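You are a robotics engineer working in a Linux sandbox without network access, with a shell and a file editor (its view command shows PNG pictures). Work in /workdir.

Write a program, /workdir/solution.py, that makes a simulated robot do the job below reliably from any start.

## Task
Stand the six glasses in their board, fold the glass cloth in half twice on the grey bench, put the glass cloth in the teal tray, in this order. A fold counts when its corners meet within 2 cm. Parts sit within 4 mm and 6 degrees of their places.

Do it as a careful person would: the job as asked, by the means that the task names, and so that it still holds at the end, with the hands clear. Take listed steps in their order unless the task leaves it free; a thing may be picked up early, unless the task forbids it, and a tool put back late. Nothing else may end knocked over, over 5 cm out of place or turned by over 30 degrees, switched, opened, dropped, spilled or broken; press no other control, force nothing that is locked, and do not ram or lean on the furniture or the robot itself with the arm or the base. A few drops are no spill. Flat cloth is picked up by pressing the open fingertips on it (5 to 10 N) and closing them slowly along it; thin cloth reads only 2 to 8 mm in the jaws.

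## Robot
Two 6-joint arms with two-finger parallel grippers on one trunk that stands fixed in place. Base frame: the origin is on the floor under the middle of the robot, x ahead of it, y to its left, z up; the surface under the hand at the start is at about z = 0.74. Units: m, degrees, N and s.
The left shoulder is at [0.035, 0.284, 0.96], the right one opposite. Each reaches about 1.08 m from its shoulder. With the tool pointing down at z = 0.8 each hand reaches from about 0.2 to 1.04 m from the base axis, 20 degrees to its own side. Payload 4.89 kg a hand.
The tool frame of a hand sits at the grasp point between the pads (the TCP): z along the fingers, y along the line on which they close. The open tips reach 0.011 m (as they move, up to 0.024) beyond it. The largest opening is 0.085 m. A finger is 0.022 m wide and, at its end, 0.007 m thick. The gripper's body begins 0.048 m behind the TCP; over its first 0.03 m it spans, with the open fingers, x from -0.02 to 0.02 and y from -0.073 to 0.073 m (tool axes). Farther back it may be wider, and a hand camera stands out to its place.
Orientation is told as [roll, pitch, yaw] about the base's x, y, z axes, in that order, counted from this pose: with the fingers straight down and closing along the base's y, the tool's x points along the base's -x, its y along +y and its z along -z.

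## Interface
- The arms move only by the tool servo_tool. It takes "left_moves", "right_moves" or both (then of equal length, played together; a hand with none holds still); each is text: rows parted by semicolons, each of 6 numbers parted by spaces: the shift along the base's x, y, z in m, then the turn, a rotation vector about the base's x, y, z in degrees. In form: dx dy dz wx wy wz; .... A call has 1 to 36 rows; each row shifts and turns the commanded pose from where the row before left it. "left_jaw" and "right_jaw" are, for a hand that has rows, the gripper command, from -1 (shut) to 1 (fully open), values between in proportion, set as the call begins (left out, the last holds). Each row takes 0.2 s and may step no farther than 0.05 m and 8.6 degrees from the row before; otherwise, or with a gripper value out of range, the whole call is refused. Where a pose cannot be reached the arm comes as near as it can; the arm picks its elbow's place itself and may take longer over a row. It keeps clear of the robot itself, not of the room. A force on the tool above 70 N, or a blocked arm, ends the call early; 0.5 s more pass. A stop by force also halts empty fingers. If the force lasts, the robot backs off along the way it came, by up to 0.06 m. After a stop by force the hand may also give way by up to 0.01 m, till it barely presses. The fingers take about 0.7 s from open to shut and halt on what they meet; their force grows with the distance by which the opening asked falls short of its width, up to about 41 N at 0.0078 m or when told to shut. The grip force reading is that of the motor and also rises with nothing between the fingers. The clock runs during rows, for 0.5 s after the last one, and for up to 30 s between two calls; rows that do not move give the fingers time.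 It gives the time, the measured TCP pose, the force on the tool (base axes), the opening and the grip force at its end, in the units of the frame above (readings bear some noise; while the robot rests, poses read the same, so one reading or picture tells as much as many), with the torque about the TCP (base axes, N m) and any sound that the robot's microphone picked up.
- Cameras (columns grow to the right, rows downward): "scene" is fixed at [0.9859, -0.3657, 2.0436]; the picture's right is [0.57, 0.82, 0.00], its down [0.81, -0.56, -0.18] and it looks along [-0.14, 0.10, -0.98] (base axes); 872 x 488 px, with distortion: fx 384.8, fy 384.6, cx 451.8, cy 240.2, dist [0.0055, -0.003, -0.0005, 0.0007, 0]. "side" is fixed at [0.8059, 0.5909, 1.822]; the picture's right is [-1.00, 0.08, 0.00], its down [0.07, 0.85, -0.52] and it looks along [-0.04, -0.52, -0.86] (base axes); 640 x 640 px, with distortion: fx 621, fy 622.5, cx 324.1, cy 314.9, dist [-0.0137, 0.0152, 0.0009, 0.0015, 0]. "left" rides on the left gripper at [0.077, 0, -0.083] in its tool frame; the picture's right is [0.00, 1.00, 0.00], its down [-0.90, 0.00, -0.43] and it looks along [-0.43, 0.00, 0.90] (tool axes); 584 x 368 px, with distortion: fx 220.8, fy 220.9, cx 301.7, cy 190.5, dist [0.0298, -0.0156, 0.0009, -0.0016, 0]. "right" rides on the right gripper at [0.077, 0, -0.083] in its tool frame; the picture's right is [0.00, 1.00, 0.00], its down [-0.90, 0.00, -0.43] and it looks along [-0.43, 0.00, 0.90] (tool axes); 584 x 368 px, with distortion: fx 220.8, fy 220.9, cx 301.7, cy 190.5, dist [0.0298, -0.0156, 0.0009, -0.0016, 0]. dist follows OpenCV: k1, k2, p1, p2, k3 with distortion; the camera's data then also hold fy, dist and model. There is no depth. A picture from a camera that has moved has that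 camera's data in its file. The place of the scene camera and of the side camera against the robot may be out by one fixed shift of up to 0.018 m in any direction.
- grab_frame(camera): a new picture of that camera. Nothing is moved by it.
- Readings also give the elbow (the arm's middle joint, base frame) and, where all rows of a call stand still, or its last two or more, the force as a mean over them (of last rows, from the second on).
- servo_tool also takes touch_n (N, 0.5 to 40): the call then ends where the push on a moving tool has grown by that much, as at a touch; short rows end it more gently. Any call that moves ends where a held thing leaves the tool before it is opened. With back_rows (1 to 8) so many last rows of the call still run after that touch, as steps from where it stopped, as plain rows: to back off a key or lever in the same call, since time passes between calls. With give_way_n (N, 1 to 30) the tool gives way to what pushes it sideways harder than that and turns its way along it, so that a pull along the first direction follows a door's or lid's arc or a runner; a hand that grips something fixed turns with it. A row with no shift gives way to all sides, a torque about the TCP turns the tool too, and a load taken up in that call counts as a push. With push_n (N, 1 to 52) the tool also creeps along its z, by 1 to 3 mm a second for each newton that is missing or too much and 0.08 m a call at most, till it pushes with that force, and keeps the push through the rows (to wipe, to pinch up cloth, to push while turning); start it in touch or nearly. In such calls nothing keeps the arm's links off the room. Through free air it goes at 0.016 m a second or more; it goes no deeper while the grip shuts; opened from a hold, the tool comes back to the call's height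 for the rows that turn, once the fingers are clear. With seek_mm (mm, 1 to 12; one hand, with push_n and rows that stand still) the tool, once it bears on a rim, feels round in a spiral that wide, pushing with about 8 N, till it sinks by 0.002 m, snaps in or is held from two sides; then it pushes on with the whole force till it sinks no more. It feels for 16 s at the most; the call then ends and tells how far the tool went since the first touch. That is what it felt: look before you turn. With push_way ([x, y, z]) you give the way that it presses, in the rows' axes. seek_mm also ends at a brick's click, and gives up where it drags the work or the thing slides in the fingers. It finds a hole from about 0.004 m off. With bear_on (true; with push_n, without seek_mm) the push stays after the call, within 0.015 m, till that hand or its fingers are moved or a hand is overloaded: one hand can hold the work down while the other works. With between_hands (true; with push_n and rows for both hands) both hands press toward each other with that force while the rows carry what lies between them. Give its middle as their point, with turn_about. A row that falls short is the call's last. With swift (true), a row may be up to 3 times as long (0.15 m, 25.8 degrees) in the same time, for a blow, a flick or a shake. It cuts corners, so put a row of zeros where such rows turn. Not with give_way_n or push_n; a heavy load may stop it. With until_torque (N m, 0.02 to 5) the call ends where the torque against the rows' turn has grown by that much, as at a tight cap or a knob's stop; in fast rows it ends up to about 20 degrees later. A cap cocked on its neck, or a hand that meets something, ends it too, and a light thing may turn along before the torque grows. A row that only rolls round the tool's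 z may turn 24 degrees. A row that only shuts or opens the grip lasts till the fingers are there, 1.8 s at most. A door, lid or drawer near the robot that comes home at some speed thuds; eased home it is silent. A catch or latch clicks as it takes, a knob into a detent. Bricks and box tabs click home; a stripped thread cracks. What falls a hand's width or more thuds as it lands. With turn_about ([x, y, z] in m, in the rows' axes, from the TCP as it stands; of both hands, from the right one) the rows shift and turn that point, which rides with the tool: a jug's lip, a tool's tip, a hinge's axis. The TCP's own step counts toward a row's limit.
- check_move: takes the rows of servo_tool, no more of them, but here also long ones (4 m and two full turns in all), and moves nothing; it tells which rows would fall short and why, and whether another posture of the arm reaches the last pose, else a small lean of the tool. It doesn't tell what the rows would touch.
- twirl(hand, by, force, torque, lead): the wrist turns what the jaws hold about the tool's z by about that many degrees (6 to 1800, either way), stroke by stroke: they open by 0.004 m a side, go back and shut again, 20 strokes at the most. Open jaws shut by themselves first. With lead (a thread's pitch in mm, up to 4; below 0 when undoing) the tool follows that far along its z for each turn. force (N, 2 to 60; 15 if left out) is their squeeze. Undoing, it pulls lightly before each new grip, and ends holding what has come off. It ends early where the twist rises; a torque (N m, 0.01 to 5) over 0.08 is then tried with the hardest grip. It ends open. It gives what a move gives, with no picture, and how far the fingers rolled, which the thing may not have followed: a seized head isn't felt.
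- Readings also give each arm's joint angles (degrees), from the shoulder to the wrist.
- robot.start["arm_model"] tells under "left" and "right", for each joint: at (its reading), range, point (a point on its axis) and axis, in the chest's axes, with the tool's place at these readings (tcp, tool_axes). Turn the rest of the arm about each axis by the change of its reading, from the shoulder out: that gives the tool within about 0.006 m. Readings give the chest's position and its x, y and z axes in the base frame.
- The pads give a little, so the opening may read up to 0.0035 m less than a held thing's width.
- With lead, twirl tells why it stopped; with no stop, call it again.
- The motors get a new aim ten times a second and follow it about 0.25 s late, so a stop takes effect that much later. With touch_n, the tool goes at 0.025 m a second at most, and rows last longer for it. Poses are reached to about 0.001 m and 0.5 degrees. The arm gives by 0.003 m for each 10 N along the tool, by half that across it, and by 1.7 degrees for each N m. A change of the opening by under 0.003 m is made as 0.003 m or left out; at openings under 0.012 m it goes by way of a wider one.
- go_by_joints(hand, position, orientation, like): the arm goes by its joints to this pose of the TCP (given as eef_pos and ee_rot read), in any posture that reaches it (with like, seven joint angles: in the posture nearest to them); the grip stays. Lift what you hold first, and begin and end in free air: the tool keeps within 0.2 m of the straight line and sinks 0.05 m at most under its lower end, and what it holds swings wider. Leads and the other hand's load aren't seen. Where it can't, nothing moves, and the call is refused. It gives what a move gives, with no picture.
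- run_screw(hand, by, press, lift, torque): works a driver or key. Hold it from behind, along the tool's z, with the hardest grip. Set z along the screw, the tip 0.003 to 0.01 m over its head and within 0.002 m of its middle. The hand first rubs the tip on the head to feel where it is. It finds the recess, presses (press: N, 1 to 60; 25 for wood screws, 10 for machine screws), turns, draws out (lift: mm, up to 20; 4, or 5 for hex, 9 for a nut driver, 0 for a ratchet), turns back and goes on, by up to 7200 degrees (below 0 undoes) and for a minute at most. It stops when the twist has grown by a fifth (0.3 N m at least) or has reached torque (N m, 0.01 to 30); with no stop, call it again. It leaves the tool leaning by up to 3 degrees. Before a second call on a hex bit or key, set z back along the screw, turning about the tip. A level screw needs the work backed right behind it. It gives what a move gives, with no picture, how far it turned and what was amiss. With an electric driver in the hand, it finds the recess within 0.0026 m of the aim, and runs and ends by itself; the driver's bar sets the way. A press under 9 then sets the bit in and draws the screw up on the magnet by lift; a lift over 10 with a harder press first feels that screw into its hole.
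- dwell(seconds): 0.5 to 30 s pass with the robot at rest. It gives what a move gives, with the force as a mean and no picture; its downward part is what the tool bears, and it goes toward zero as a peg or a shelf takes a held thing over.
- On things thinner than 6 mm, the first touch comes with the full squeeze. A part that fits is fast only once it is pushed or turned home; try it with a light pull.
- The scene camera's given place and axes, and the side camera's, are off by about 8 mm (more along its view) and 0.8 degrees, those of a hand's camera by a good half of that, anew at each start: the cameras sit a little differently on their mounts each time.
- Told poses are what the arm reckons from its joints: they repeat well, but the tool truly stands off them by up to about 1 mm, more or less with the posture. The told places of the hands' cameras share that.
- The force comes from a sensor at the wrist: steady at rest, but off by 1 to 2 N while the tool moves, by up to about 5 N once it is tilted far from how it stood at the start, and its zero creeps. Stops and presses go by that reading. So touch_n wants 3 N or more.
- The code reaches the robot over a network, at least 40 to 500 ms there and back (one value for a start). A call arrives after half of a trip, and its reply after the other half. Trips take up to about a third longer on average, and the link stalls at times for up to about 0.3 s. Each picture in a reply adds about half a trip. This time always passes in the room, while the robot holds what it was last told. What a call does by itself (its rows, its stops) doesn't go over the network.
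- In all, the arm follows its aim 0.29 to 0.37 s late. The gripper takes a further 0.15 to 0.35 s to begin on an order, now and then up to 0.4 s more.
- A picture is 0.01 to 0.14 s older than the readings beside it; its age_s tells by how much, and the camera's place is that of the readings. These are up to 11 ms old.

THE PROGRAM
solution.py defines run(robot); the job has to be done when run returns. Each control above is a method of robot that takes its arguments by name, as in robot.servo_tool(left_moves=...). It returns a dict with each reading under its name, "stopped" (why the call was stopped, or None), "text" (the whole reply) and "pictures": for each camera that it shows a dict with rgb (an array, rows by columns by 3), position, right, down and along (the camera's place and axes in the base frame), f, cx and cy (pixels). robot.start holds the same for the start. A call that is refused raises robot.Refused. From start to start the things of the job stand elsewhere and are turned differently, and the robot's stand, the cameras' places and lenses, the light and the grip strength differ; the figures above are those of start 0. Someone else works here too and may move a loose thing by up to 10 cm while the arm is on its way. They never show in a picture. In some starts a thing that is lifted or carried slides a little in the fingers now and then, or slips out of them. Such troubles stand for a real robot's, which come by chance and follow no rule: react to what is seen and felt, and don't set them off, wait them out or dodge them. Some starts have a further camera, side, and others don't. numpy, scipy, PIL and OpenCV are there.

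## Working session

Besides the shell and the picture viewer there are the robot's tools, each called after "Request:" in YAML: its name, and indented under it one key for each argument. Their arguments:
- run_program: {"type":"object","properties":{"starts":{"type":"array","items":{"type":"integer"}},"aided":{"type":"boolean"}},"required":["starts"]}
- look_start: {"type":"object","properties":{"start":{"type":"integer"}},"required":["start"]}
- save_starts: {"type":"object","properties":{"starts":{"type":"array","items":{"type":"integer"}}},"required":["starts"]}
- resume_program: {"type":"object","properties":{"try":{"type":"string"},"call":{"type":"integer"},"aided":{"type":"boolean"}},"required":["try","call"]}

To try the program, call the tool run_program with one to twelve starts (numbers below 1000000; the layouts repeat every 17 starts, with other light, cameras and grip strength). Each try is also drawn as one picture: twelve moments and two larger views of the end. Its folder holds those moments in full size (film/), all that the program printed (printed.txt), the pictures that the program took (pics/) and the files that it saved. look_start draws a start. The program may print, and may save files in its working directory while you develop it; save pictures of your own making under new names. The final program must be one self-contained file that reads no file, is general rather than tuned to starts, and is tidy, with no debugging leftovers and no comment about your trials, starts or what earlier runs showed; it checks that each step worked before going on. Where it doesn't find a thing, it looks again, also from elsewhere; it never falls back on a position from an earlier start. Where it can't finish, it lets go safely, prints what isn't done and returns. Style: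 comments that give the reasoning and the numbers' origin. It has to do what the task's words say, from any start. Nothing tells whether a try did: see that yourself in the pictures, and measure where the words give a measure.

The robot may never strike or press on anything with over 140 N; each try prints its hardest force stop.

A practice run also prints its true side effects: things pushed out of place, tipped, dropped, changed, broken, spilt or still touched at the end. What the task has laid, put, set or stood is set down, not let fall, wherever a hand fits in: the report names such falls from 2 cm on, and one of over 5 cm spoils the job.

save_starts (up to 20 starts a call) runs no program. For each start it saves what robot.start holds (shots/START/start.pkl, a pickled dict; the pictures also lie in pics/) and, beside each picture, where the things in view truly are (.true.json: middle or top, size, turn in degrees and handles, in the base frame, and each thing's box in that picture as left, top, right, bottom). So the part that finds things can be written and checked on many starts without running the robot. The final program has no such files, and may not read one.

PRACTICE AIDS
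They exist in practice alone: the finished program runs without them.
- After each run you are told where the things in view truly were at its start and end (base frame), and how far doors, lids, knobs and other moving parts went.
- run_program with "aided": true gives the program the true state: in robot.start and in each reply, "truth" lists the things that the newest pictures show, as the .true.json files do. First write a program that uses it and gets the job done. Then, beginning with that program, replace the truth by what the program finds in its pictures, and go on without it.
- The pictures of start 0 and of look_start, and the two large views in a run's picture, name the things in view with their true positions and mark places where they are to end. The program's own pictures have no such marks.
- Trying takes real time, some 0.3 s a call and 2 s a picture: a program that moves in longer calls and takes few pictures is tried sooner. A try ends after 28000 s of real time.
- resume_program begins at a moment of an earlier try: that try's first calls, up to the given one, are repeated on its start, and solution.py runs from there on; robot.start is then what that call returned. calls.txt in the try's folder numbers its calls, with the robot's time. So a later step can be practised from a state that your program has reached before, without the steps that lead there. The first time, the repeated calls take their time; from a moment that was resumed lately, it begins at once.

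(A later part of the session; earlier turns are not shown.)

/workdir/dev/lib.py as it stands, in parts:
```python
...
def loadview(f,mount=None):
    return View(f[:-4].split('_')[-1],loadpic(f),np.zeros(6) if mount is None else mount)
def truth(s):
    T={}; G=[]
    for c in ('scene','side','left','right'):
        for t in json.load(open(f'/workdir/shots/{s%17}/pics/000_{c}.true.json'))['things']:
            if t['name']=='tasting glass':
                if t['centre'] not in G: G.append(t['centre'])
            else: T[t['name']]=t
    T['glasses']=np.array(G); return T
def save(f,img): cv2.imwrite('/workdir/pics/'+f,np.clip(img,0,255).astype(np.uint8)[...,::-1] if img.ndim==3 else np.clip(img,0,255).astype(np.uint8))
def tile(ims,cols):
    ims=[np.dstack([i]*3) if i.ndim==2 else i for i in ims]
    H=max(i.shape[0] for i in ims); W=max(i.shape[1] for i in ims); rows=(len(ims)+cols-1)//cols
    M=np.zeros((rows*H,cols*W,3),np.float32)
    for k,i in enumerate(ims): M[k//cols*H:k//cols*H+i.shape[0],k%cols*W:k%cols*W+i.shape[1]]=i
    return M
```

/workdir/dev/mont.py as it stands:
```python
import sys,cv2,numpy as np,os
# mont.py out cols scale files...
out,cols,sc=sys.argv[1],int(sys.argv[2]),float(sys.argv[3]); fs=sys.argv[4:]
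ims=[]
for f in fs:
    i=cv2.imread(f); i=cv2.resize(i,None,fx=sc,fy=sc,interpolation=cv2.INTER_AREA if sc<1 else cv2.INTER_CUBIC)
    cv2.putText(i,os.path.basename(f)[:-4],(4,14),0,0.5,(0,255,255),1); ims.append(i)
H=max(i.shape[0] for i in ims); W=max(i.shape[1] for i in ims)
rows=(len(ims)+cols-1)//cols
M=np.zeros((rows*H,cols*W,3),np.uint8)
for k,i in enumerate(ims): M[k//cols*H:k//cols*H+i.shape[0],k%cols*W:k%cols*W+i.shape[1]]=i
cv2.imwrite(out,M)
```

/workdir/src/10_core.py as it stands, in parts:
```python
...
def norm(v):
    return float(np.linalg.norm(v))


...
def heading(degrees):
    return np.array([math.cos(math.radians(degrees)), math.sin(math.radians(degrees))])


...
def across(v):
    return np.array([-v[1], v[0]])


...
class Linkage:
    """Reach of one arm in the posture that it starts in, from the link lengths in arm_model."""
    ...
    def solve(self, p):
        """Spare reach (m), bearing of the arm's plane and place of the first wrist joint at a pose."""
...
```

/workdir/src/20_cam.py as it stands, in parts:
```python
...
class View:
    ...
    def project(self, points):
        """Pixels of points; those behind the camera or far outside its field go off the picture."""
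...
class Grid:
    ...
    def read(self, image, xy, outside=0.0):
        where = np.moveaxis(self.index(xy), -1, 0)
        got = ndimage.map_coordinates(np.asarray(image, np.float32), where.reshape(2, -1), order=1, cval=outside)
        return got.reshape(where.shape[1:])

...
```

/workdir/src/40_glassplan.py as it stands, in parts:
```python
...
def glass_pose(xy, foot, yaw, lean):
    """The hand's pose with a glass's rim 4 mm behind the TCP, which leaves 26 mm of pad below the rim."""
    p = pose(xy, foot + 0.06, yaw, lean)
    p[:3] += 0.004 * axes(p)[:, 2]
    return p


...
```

View /workdir/pics/m.png

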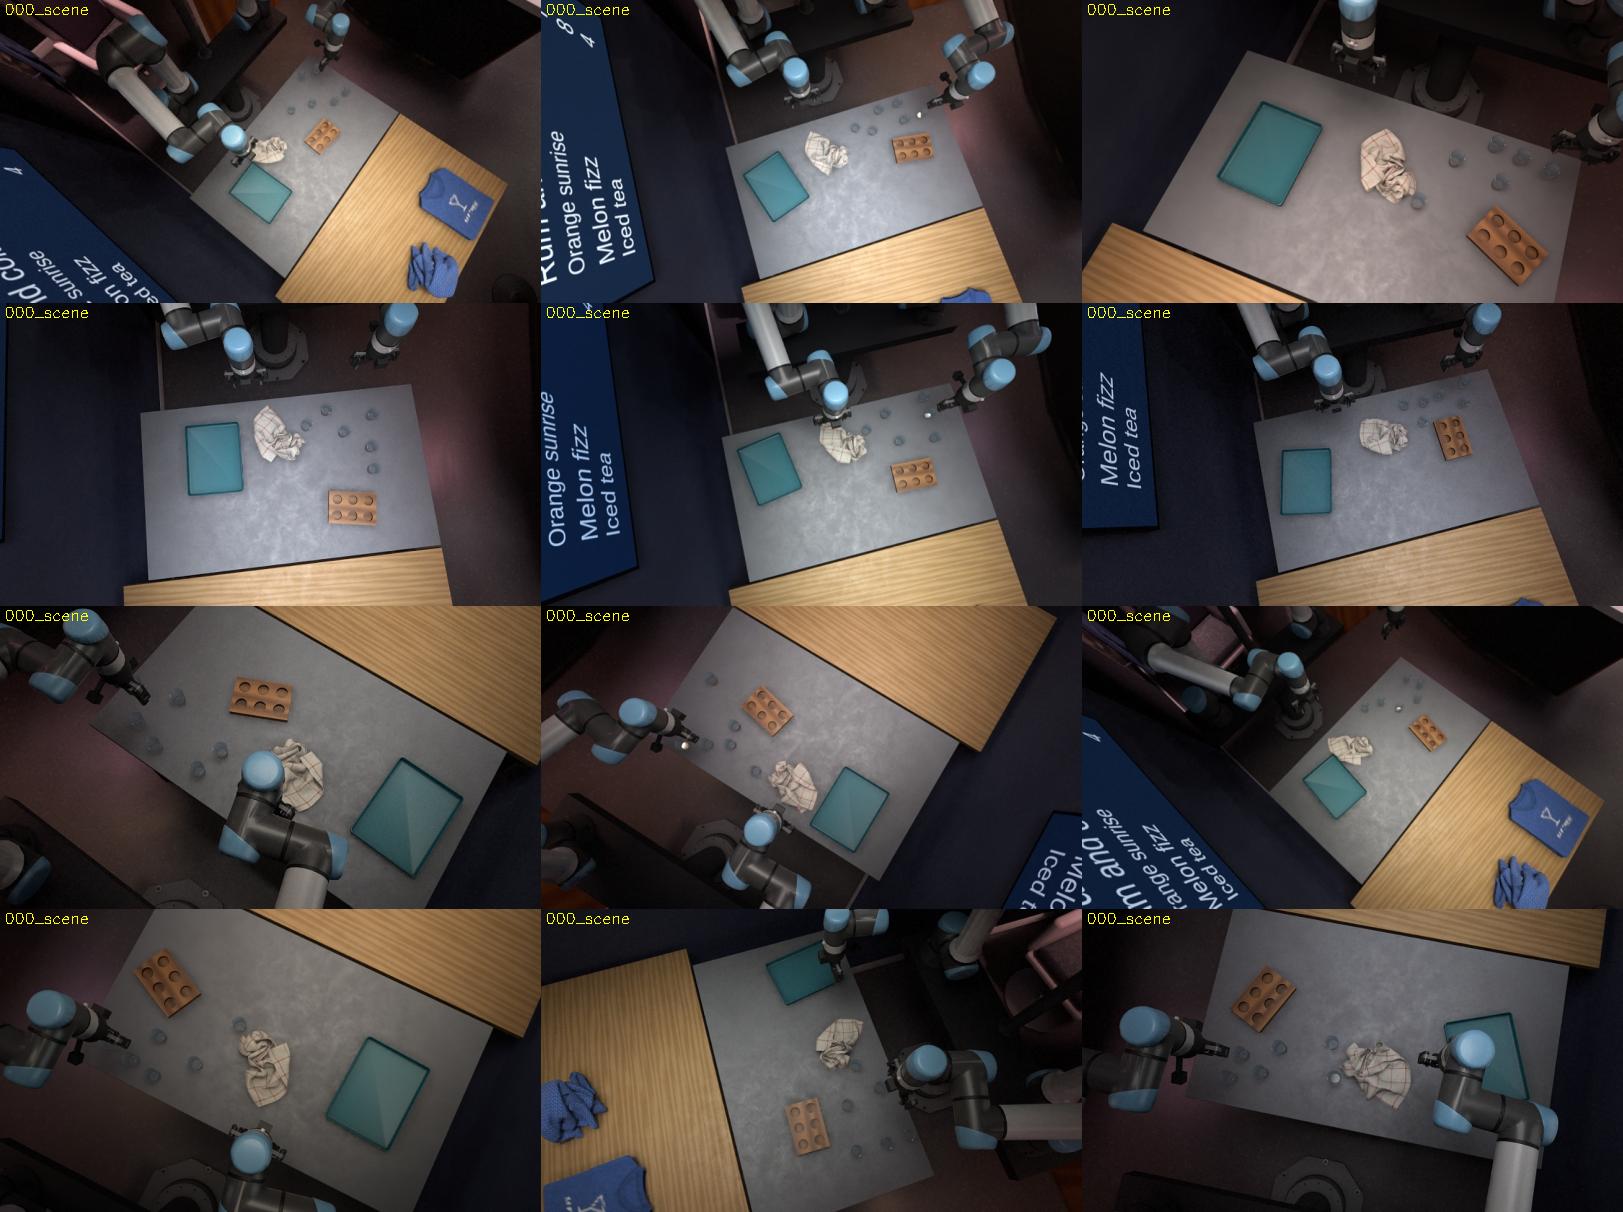

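```bash
cd /workdir; for d in runs/00[3-7]*; do echo "== $d"; grep -E "MOVED|LOST|STOP|INHAND|DONE|sound|NO PLAN|slip" $d/printed.txt | cut -c1-260 | head -14; done; sed -n 1,12p runs/007_start2/calls.txt | cut -c1-200
```

```text
== runs/004_start0
MOVED [0.7   0.235] {'name': 'tasting glass', 'centre': [0.642, 0.214, 0.77], 'size': [0.046, 0.045, 0.06], 'yaw': 170.0, 'tilt': 0, 'foot_top_z': [0.74, 0.8]}
   [24 t=46.3] STOP stopped in row 7 (left hand): the force on the tool changed by as much as was asked; the commanded pose now li
   [34 t=61.7] STOP stopped in row 7 (left hand): the force on the tool changed by as much as was asked; the commanded pose now li
   [44 t=76.8] STOP stopped in row 7 (left hand): the force on the tool changed by as much as was asked; the commanded pose now li
   [54 t=92.6] STOP stopped in row 7 (left hand): the force on the tool changed by as much as was asked; the commanded pose now li
   [64 t=108.0] STOP stopped in row 7 (left hand): the force on the tool changed by as much as was asked; the commanded pose now li
   [74 t=123.8] STOP stopped in row 7 (left hand): the force on the tool changed by as much as was asked; the commanded pose now li
== runs/004_start1
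   [23 t=42.8] STOP stopped in row 6 (left hand): the held thing left the tool; the commanded pose is now the measured one
   [36 t=67.1] STOP stopped in row 7 (left hand): the force on the tool changed by as much as was asked; the commanded pose now li
   [46 t=81.5] STOP stopped in row 7 (left hand): the force on the tool changed by as much as was asked; the commanded pose now li
   [56 t=96.3] STOP stopped in row 7 (left hand): the force on the tool changed by as much as was asked; the commanded pose now li
MOVED [0.5   0.268] {'name': 'tasting glass', 'centre': [0.489, 0.211, 0.77], 'size': [0.046, 0.045, 0.06], 'yaw': -149.0, 'tilt': 0, 'foot_top_z': [0.74, 0.8]}
   [67 t=113.2] STOP stopped in row 7 (left hand): the force on the tool changed by as much as was asked; the commanded pose now li
   [77 t=128.8] STOP stopped in row 7 (left hand): the force on the tool changed by as much as was asked; the commanded pose now li
== runs/004_start13
   [23 t=45.6] STOP stopped in row 7 (left hand): the force on the tool changed by as much as was asked; the commanded pose now li
   [43 t=77.6] STOP stopped in row 7 (left hand): the force on the tool changed by as much as was asked; the commanded pose now li
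   [53 t=93.4] STOP stopped in row 7 (left hand): the force on the tool changed by as much as was asked; the commanded pose now li
   [63 t=109.3] STOP stopped in row 7 (left hand): the force on the tool changed by as much as was asked; the commanded pose now li
   [73 t=125.0] STOP stopped in row 7 (left hand): the force on the tool changed by as much as was asked; the commanded pose now li
== runs/004_start15
   [18 t=40.5] STOP stopped in row 7 (left hand): the force on the tool changed by as much as was asked; the commanded pose now li
NO PLAN [1.0997 0.2814]
   [28 t=59.9] STOP stopped in row 7 (left hand): the force on the tool changed by as much as was asked; the commanded pose now li
   [38 t=79.5] STOP stopped in row 7 (left hand): the force on the tool changed by as much as was asked; the commanded pose now li
   [48 t=100.0] STOP stopped in row 7 (left hand): the force on the tool changed by as much as was asked; the commanded pose now li
   [58 t=119.4] STOP stopped in row 7 (left hand): the force on the tool changed by as much as was asked; the commanded pose now li
== runs/005_start13
== runs/006_start0
== runs/007_start12
   [64 t=93.7] STOP stopped in row 5 (left hand): the held thing left the tool; the commanded pose is now the measured one
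LOST stopped in row 5 (left hand): the held thing left the tool; the commanded pose is now the measured one from [ 0.59  -0.035] to [0.7374 0.2635] at [0.6261 0.0386 0.8255] {'name': 'tasting glass', 'centre': [0.598, -0.015, 0.77], 'size': [0.046, 0.045, 0.06
GLASSES DONE call 79 114.6 126.46315407752991 [(0.776, 0), (0.776, 0), (0.776, 0), (0.776, 0), (0.776, 0), (0.776, 0)]
== runs/007_start16
GLASSES DONE call 70 104.8 118.8658516407013 [(0.776, 0), (0.776, 0), (0.776, 0), (0.776, 0), (0.776, 0), (0.776, 0)]
== runs/007_start2
GLASSES DONE call 70 106.1 119.43546628952026 [(0.776, 0), (0.776, 0), (0.776, 0), (0.776, 0), (0.776, 0), (0.776, 0)]
== runs/007_start3
GLASSES DONE call 70 109.5 120.25925850868225 [(0.776, 0), (0.776, 0), (0.776, 0), (0.776, 0), (0.776, 0), (0.776, 0)]
== runs/007_start4
BOARD MOVED [0.838 0.305] {'name': 'tasting board', 'centre': [0.844, 0.306, 0.75], 'size': [0.196, 0.132, 0.02], 'yaw': -96.0, 'tilt': 0, 'foot_top_z': [0.74, 0.76]}
GLASSES DONE call 70 92.1 107.78179168701172 [(0.778, 49), (0.776, 0), (0.778, 47), (0.776, 0), (0.779, 44), (0.776, 0)]
== runs/007_start5
INHAND [-0.0003 -0.0006  0.002 ] 0
BOARD MOVED [0.835 0.333] {'name': 'tasting board', 'centre': [0.851, 0.513, 0.75], 'size': [0.196, 0.132, 0.02], 'yaw': -117.0, 'tilt': 0, 'foot_top_z': [0.74, 0.76]}
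BOARD MOVED [0.835 0.333] {'name': 'tasting board', 'centre': [1.114, 0.895, 0.01], 'size': [0.196, 0.132, 0.02], 'yaw': 142.0, 'tilt': 180, 'foot_top_z': [0.0, 0.02]}
BOARD MOVED [0.835 0.333] {'name': 'tasting board', 'centre': [1.114, 0.895, 0.01], 'size': [0.196, 0.132, 0.02], 'yaw': 142.0, 'tilt': 180, 'foot_top_z': [0.0, 0.02]}
GLASSES DONE call 70 110.8 110.70335578918457 [(-60.018, 127), (0.76, 85), (0.77, 0), (-59.991, 73), (-60.02, 132), (0.77, 0)]
== runs/007_start6
GLASSES DONE call 70 105.5 119.57775020599365 [(0.776, 0), (0.776, 0), (0.776, 0), (0.776, 0), (0.776, 0), (0.776, 0)]
== runs/007_start7
GLASSES DONE call 70 108.8 113.36034083366394 [(0.776, 0), (0.776, 0), (0.776, 0), (0.776, 0), (0.776, 0), (0.776, 0)]
1 3.0 s servo_tool
2 3.1 s grab_frame
3 6.3 s servo_tool
4 6.4 s grab_frame
5 7.9 s servo_tool
6 8.0 s grab_frame
7 9.4 s servo_tool
8 12.0 s servo_tool
9 15.0 s servo_tool
10 15.1 s grab_frame
11 17.2 s servo_tool
12 18.8 s servo_tool
```

```bash
cd /workdir; python3 dev/mont.py pics/m.png 3 0.9 runs/004_start0/pics/{004_left,007_left,009_left,013_right,016_right,020_left,022_left,029_left,079_left,083_left,091_left,096_left}.png
```

```text
(no output)
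```

View /workdir/pics/m.png

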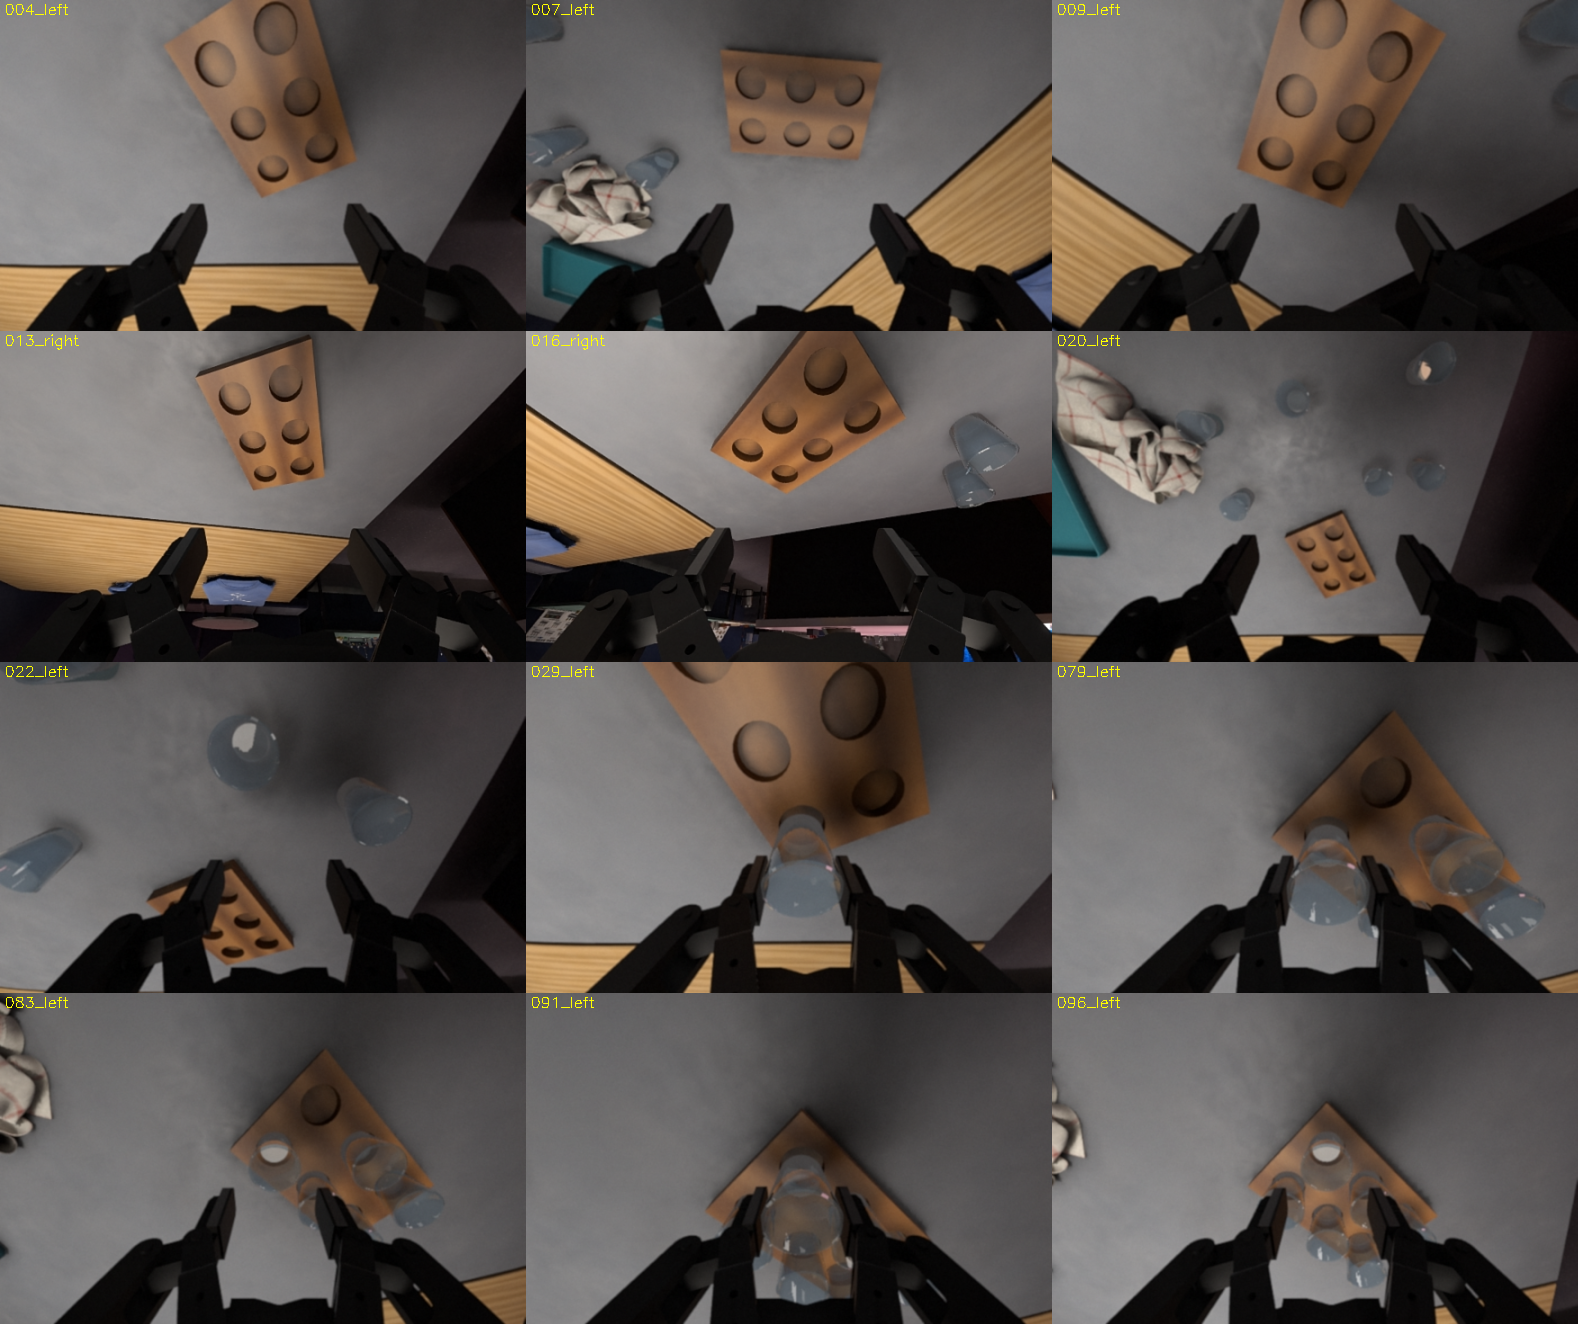

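```bash
cd /workdir; cat > /tmp/a.py <<'E'
exec(open('/workdir/dev/lib.py').read())
for s in range(17):
    st=pickle.load(open(f'shots/{s}/start.pkl','rb')); L=Linkage('left',st); T=truth(s); b=T['tasting board']; c=np.array(b['centre'][:2]); u=heading(b['yaw'])
    H=[c+i*0.064*u+j*0.032*across(u) for i in(-1,0,1) for j in(-1,1)]
    far=max(H,key=lambda p:norm(p-L.base[:2])); row=[]
    for lean in (0,15,30,45,55,65,75):
        row.append(max(L.solve(glass_pose(far,0.772,y,lean))[0] for y in range(-180,180,5)))
    G=T['glasses'][:,:2]; D=np.linalg.norm(G[:,None]-G,axis=2)+np.eye(len(G))
    gb=T['grey bench']
    print(s,'r %.3f'%norm(far-L.base[:2]),np.round(row,3),'board',c,b['yaw'],'edge %.2f left %.2f'%(gb['top'][0]-.34,gb['top'][1]+.59),'dmin %.3f'%D.min(),'gmin x %.3f y %.3f'%(G[:,0].min()-gb['top'][0]+.34,gb['top'][1]+.59-G[:,1].max()),len(G))
print(L.base,L.span,L.offset,L.tool,L.knuckle)
for s in (17,18,25,42,1000,1001): 
    T=json.load(open(f'shots/{s}/pics/000_scene.true.json'))['things']; print(s,s%17,[t.get('centre',t.get('top')) for t in T if t['name'] in('tasting board','grey bench','glass cloth')],[truth(s)[k].get('centre',truth(s)[k].get('top')) for k in ('tasting board','glass cloth','grey bench')])
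E
python3 /tmp/a.py
```

```text
0 r 0.940 [-0.021  0.041  0.093  0.128  0.138  0.138  0.126] board [0.894 0.167] -154.0 edge 0.49 left 0.44 dmin 0.081 gmin x 0.051 y 0.124 6
1 r 0.926 [-0.006  0.056  0.108  0.142  0.153  0.152  0.141] board [0.835 0.023] -95.0 edge 0.44 left 0.44 dmin 0.098 gmin x 0.060 y 0.072 6
2 r 0.848 [0.072 0.135 0.187 0.222 0.232 0.231 0.218] board [0.833 0.342] 157.0 edge 0.44 left 0.64 dmin 0.087 gmin x 0.060 y 0.078 6
3 r 0.926 [-0.007  0.056  0.107  0.142  0.152  0.152  0.14 ] board [0.916 0.388] 165.0 edge 0.54 left 0.54 dmin 0.103 gmin x 0.089 y 0.097 6
4 r 0.821 [0.098 0.161 0.214 0.249 0.259 0.257 0.244] board [0.838 0.305] -98.0 edge 0.54 left 0.54 dmin 0.093 gmin x 0.046 y 0.133 6
5 r 0.833 [0.086 0.149 0.202 0.237 0.247 0.246 0.232] board [0.835 0.333] -116.0 edge 0.49 left 0.49 dmin 0.086 gmin x 0.054 y 0.093 6
6 r 0.808 [0.111 0.175 0.227 0.262 0.272 0.27  0.257] board [0.811 0.241] 75.0 edge 0.44 left 0.49 dmin 0.081 gmin x 0.054 y 0.067 6
7 r 0.907 [0.013 0.075 0.127 0.162 0.172 0.172 0.16 ] board [0.876 0.242] 19.0 edge 0.44 left 0.59 dmin 0.077 gmin x 0.073 y 0.158 6
8 r 1.087 [-0.168 -0.106 -0.056 -0.022 -0.011 -0.01  -0.02 ] board [1.088 0.204] 81.0 edge 0.59 left 0.54 dmin 0.093 gmin x 0.077 y 0.199 6
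9 r 0.996 [-0.076 -0.014  0.037  0.071  0.082  0.082  0.071] board [0.954 0.17 ] -10.0 edge 0.49 left 0.44 dmin 0.084 gmin x 0.075 y 0.121 6
10 r 0.889 [0.03  0.093 0.145 0.18  0.19  0.189 0.177] board [0.842 0.12 ] -93.0 edge 0.44 left 0.44 dmin 0.090 gmin x 0.040 y 0.163 6
11 r 0.952 [-0.032  0.03   0.082  0.116  0.127  0.126  0.115] board [0.918 0.196] 166.0 edge 0.54 left 0.59 dmin 0.096 gmin x 0.075 y 0.061 6
12 r 0.836 [0.084 0.147 0.199 0.234 0.245 0.243 0.23 ] board [0.809 0.263] -27.0 edge 0.44 left 0.44 dmin 0.087 gmin x 0.082 y 0.135 6
13 r 0.755 [0.165 0.229 0.282 0.317 0.327 0.325 0.31 ] board [0.737 0.31 ] -180.0 edge 0.44 left 0.59 dmin 0.082 gmin x 0.047 y 0.144 6
14 r 0.938 [-0.018  0.044  0.096  0.13   0.141  0.141  0.129] board [0.876 0.12 ] -65.0 edge 0.49 left 0.54 dmin 0.093 gmin x 0.049 y 0.050 6
15 r 1.055 [-0.135 -0.074 -0.023  0.011  0.022  0.023  0.013] board [1.043 0.325] -11.0 edge 0.59 left 0.64 dmin 0.091 gmin x 0.068 y 0.098 6
16 r 0.965 [-0.046  0.017  0.068  0.102  0.113  0.113  0.102] board [0.9   0.047] 78.0 edge 0.54 left 0.44 dmin 0.083 gmin x 0.039 y 0.113 6
[0.0601 0.42   0.96  ] 0.8170747724623381 0.13403833999999998 0.24201502 0.10005263661892976
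17 0 [[0.894, 0.167, 0.75], [0.657, -0.157, 0.761], [0.83, -0.15, 0.74]] [[0.894, 0.167, 0.75], [0.657, -0.157, 0.761], [0.83, -0.15, 0.74]]
18 1 [[0.835, 0.023, 0.75], [0.636, -0.231, 0.761], [0.78, -0.15, 0.74]] [[0.835, 0.023, 0.75], [0.636, -0.231, 0.761], [0.78, -0.15, 0.74]]
25 8 [[1.088, 0.204, 0.75], [0.778, -0.061, 0.76], [0.93, -0.05, 0.74]] [[1.088, 0.204, 0.75], [0.778, -0.061, 0.76], [0.93, -0.05, 0.74]]
42 8 [[1.088, 0.204, 0.75], [0.778, -0.061, 0.76], [0.93, -0.05, 0.74]] [[1.088, 0.204, 0.75], [0.778, -0.061, 0.76], [0.93, -0.05, 0.74]]
1000 14 [[0.876, 0.12, 0.75], [0.735, -0.101, 0.76], [0.83, -0.05, 0.74]] [[0.876, 0.12, 0.75], [0.735, -0.101, 0.76], [0.83, -0.05, 0.74]]
1001 15 [[1.043, 0.325, 0.75], [0.78, -0.032, 0.76], [0.93, 0.05, 0.74]] [[1.043, 0.325, 0.75], [0.78, -0.032, 0.76], [0.93, 0.05, 0.74]]
```

```bash
cd /workdir; cat > /tmp/a.py <<'E'
exec(open('/workdir/dev/lib.py').read())
def tip(w): return float(np.interp(w,[0,0.02,0.043,0.066,0.085],[0.0240,0.0236,0.0217,0.017,0.011]))
def hand_boxes(w):
    h,e=w/2,tip(w)
    f=[((-0.011,0.011),(h,h+0.008),(e-0.015,e)),((-0.012,0.012),(h,h+0.015),(e-0.038,e-0.015)),
       ((-0.016,0.016),(h-0.006,h+0.024),(e-0.055,e-0.038)),((-0.02,0.02),(h-0.016,h+0.034),(e-0.075,e-0.055))]
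    return f+[(x,(-y[1],-y[0]),z) for x,y,z in f]+[((-0.02,0.02),(-0.073,0.073),(-0.078,-0.048))]
import itertools
ims=[]
for f,w in (('004_start0/pics/004_left',.085),('004_start0/pics/022_left',.066),('004_start0/pics/029_left',.045),('004_start0/pics/083_left',.053),(None,0.002),('004_start1/pics/004_left',.085)):
    if f is None:
        f=sorted(glob.glob('runs/02*/pics/*_right.png'))[3][5:-4]; print(f)
    v=loadview('runs/'+f+'.png'); im=cv2.resize(255*(v.rgb/255)**0.5,None,fx=1,fy=1)
    A=v.told_axes@np.array([[0,1,0],[-0.902,0,-0.431],[-0.431,0,0.902]]); o=v.told_place-A@[0.077,0,-0.083]
    for b in hand_boxes(w):
        P=v.project(o+np.array(list(itertools.product(*b)))@A.T)
        cv2.polylines(im,[cv2.convexHull(P.astype(np.int32))],True,(0,255,0))
    ims.append(im)
save('m.png',tile(ims,3))
E
python3 /tmp/a.py
```

```text
025_start0/pics/192_right
```

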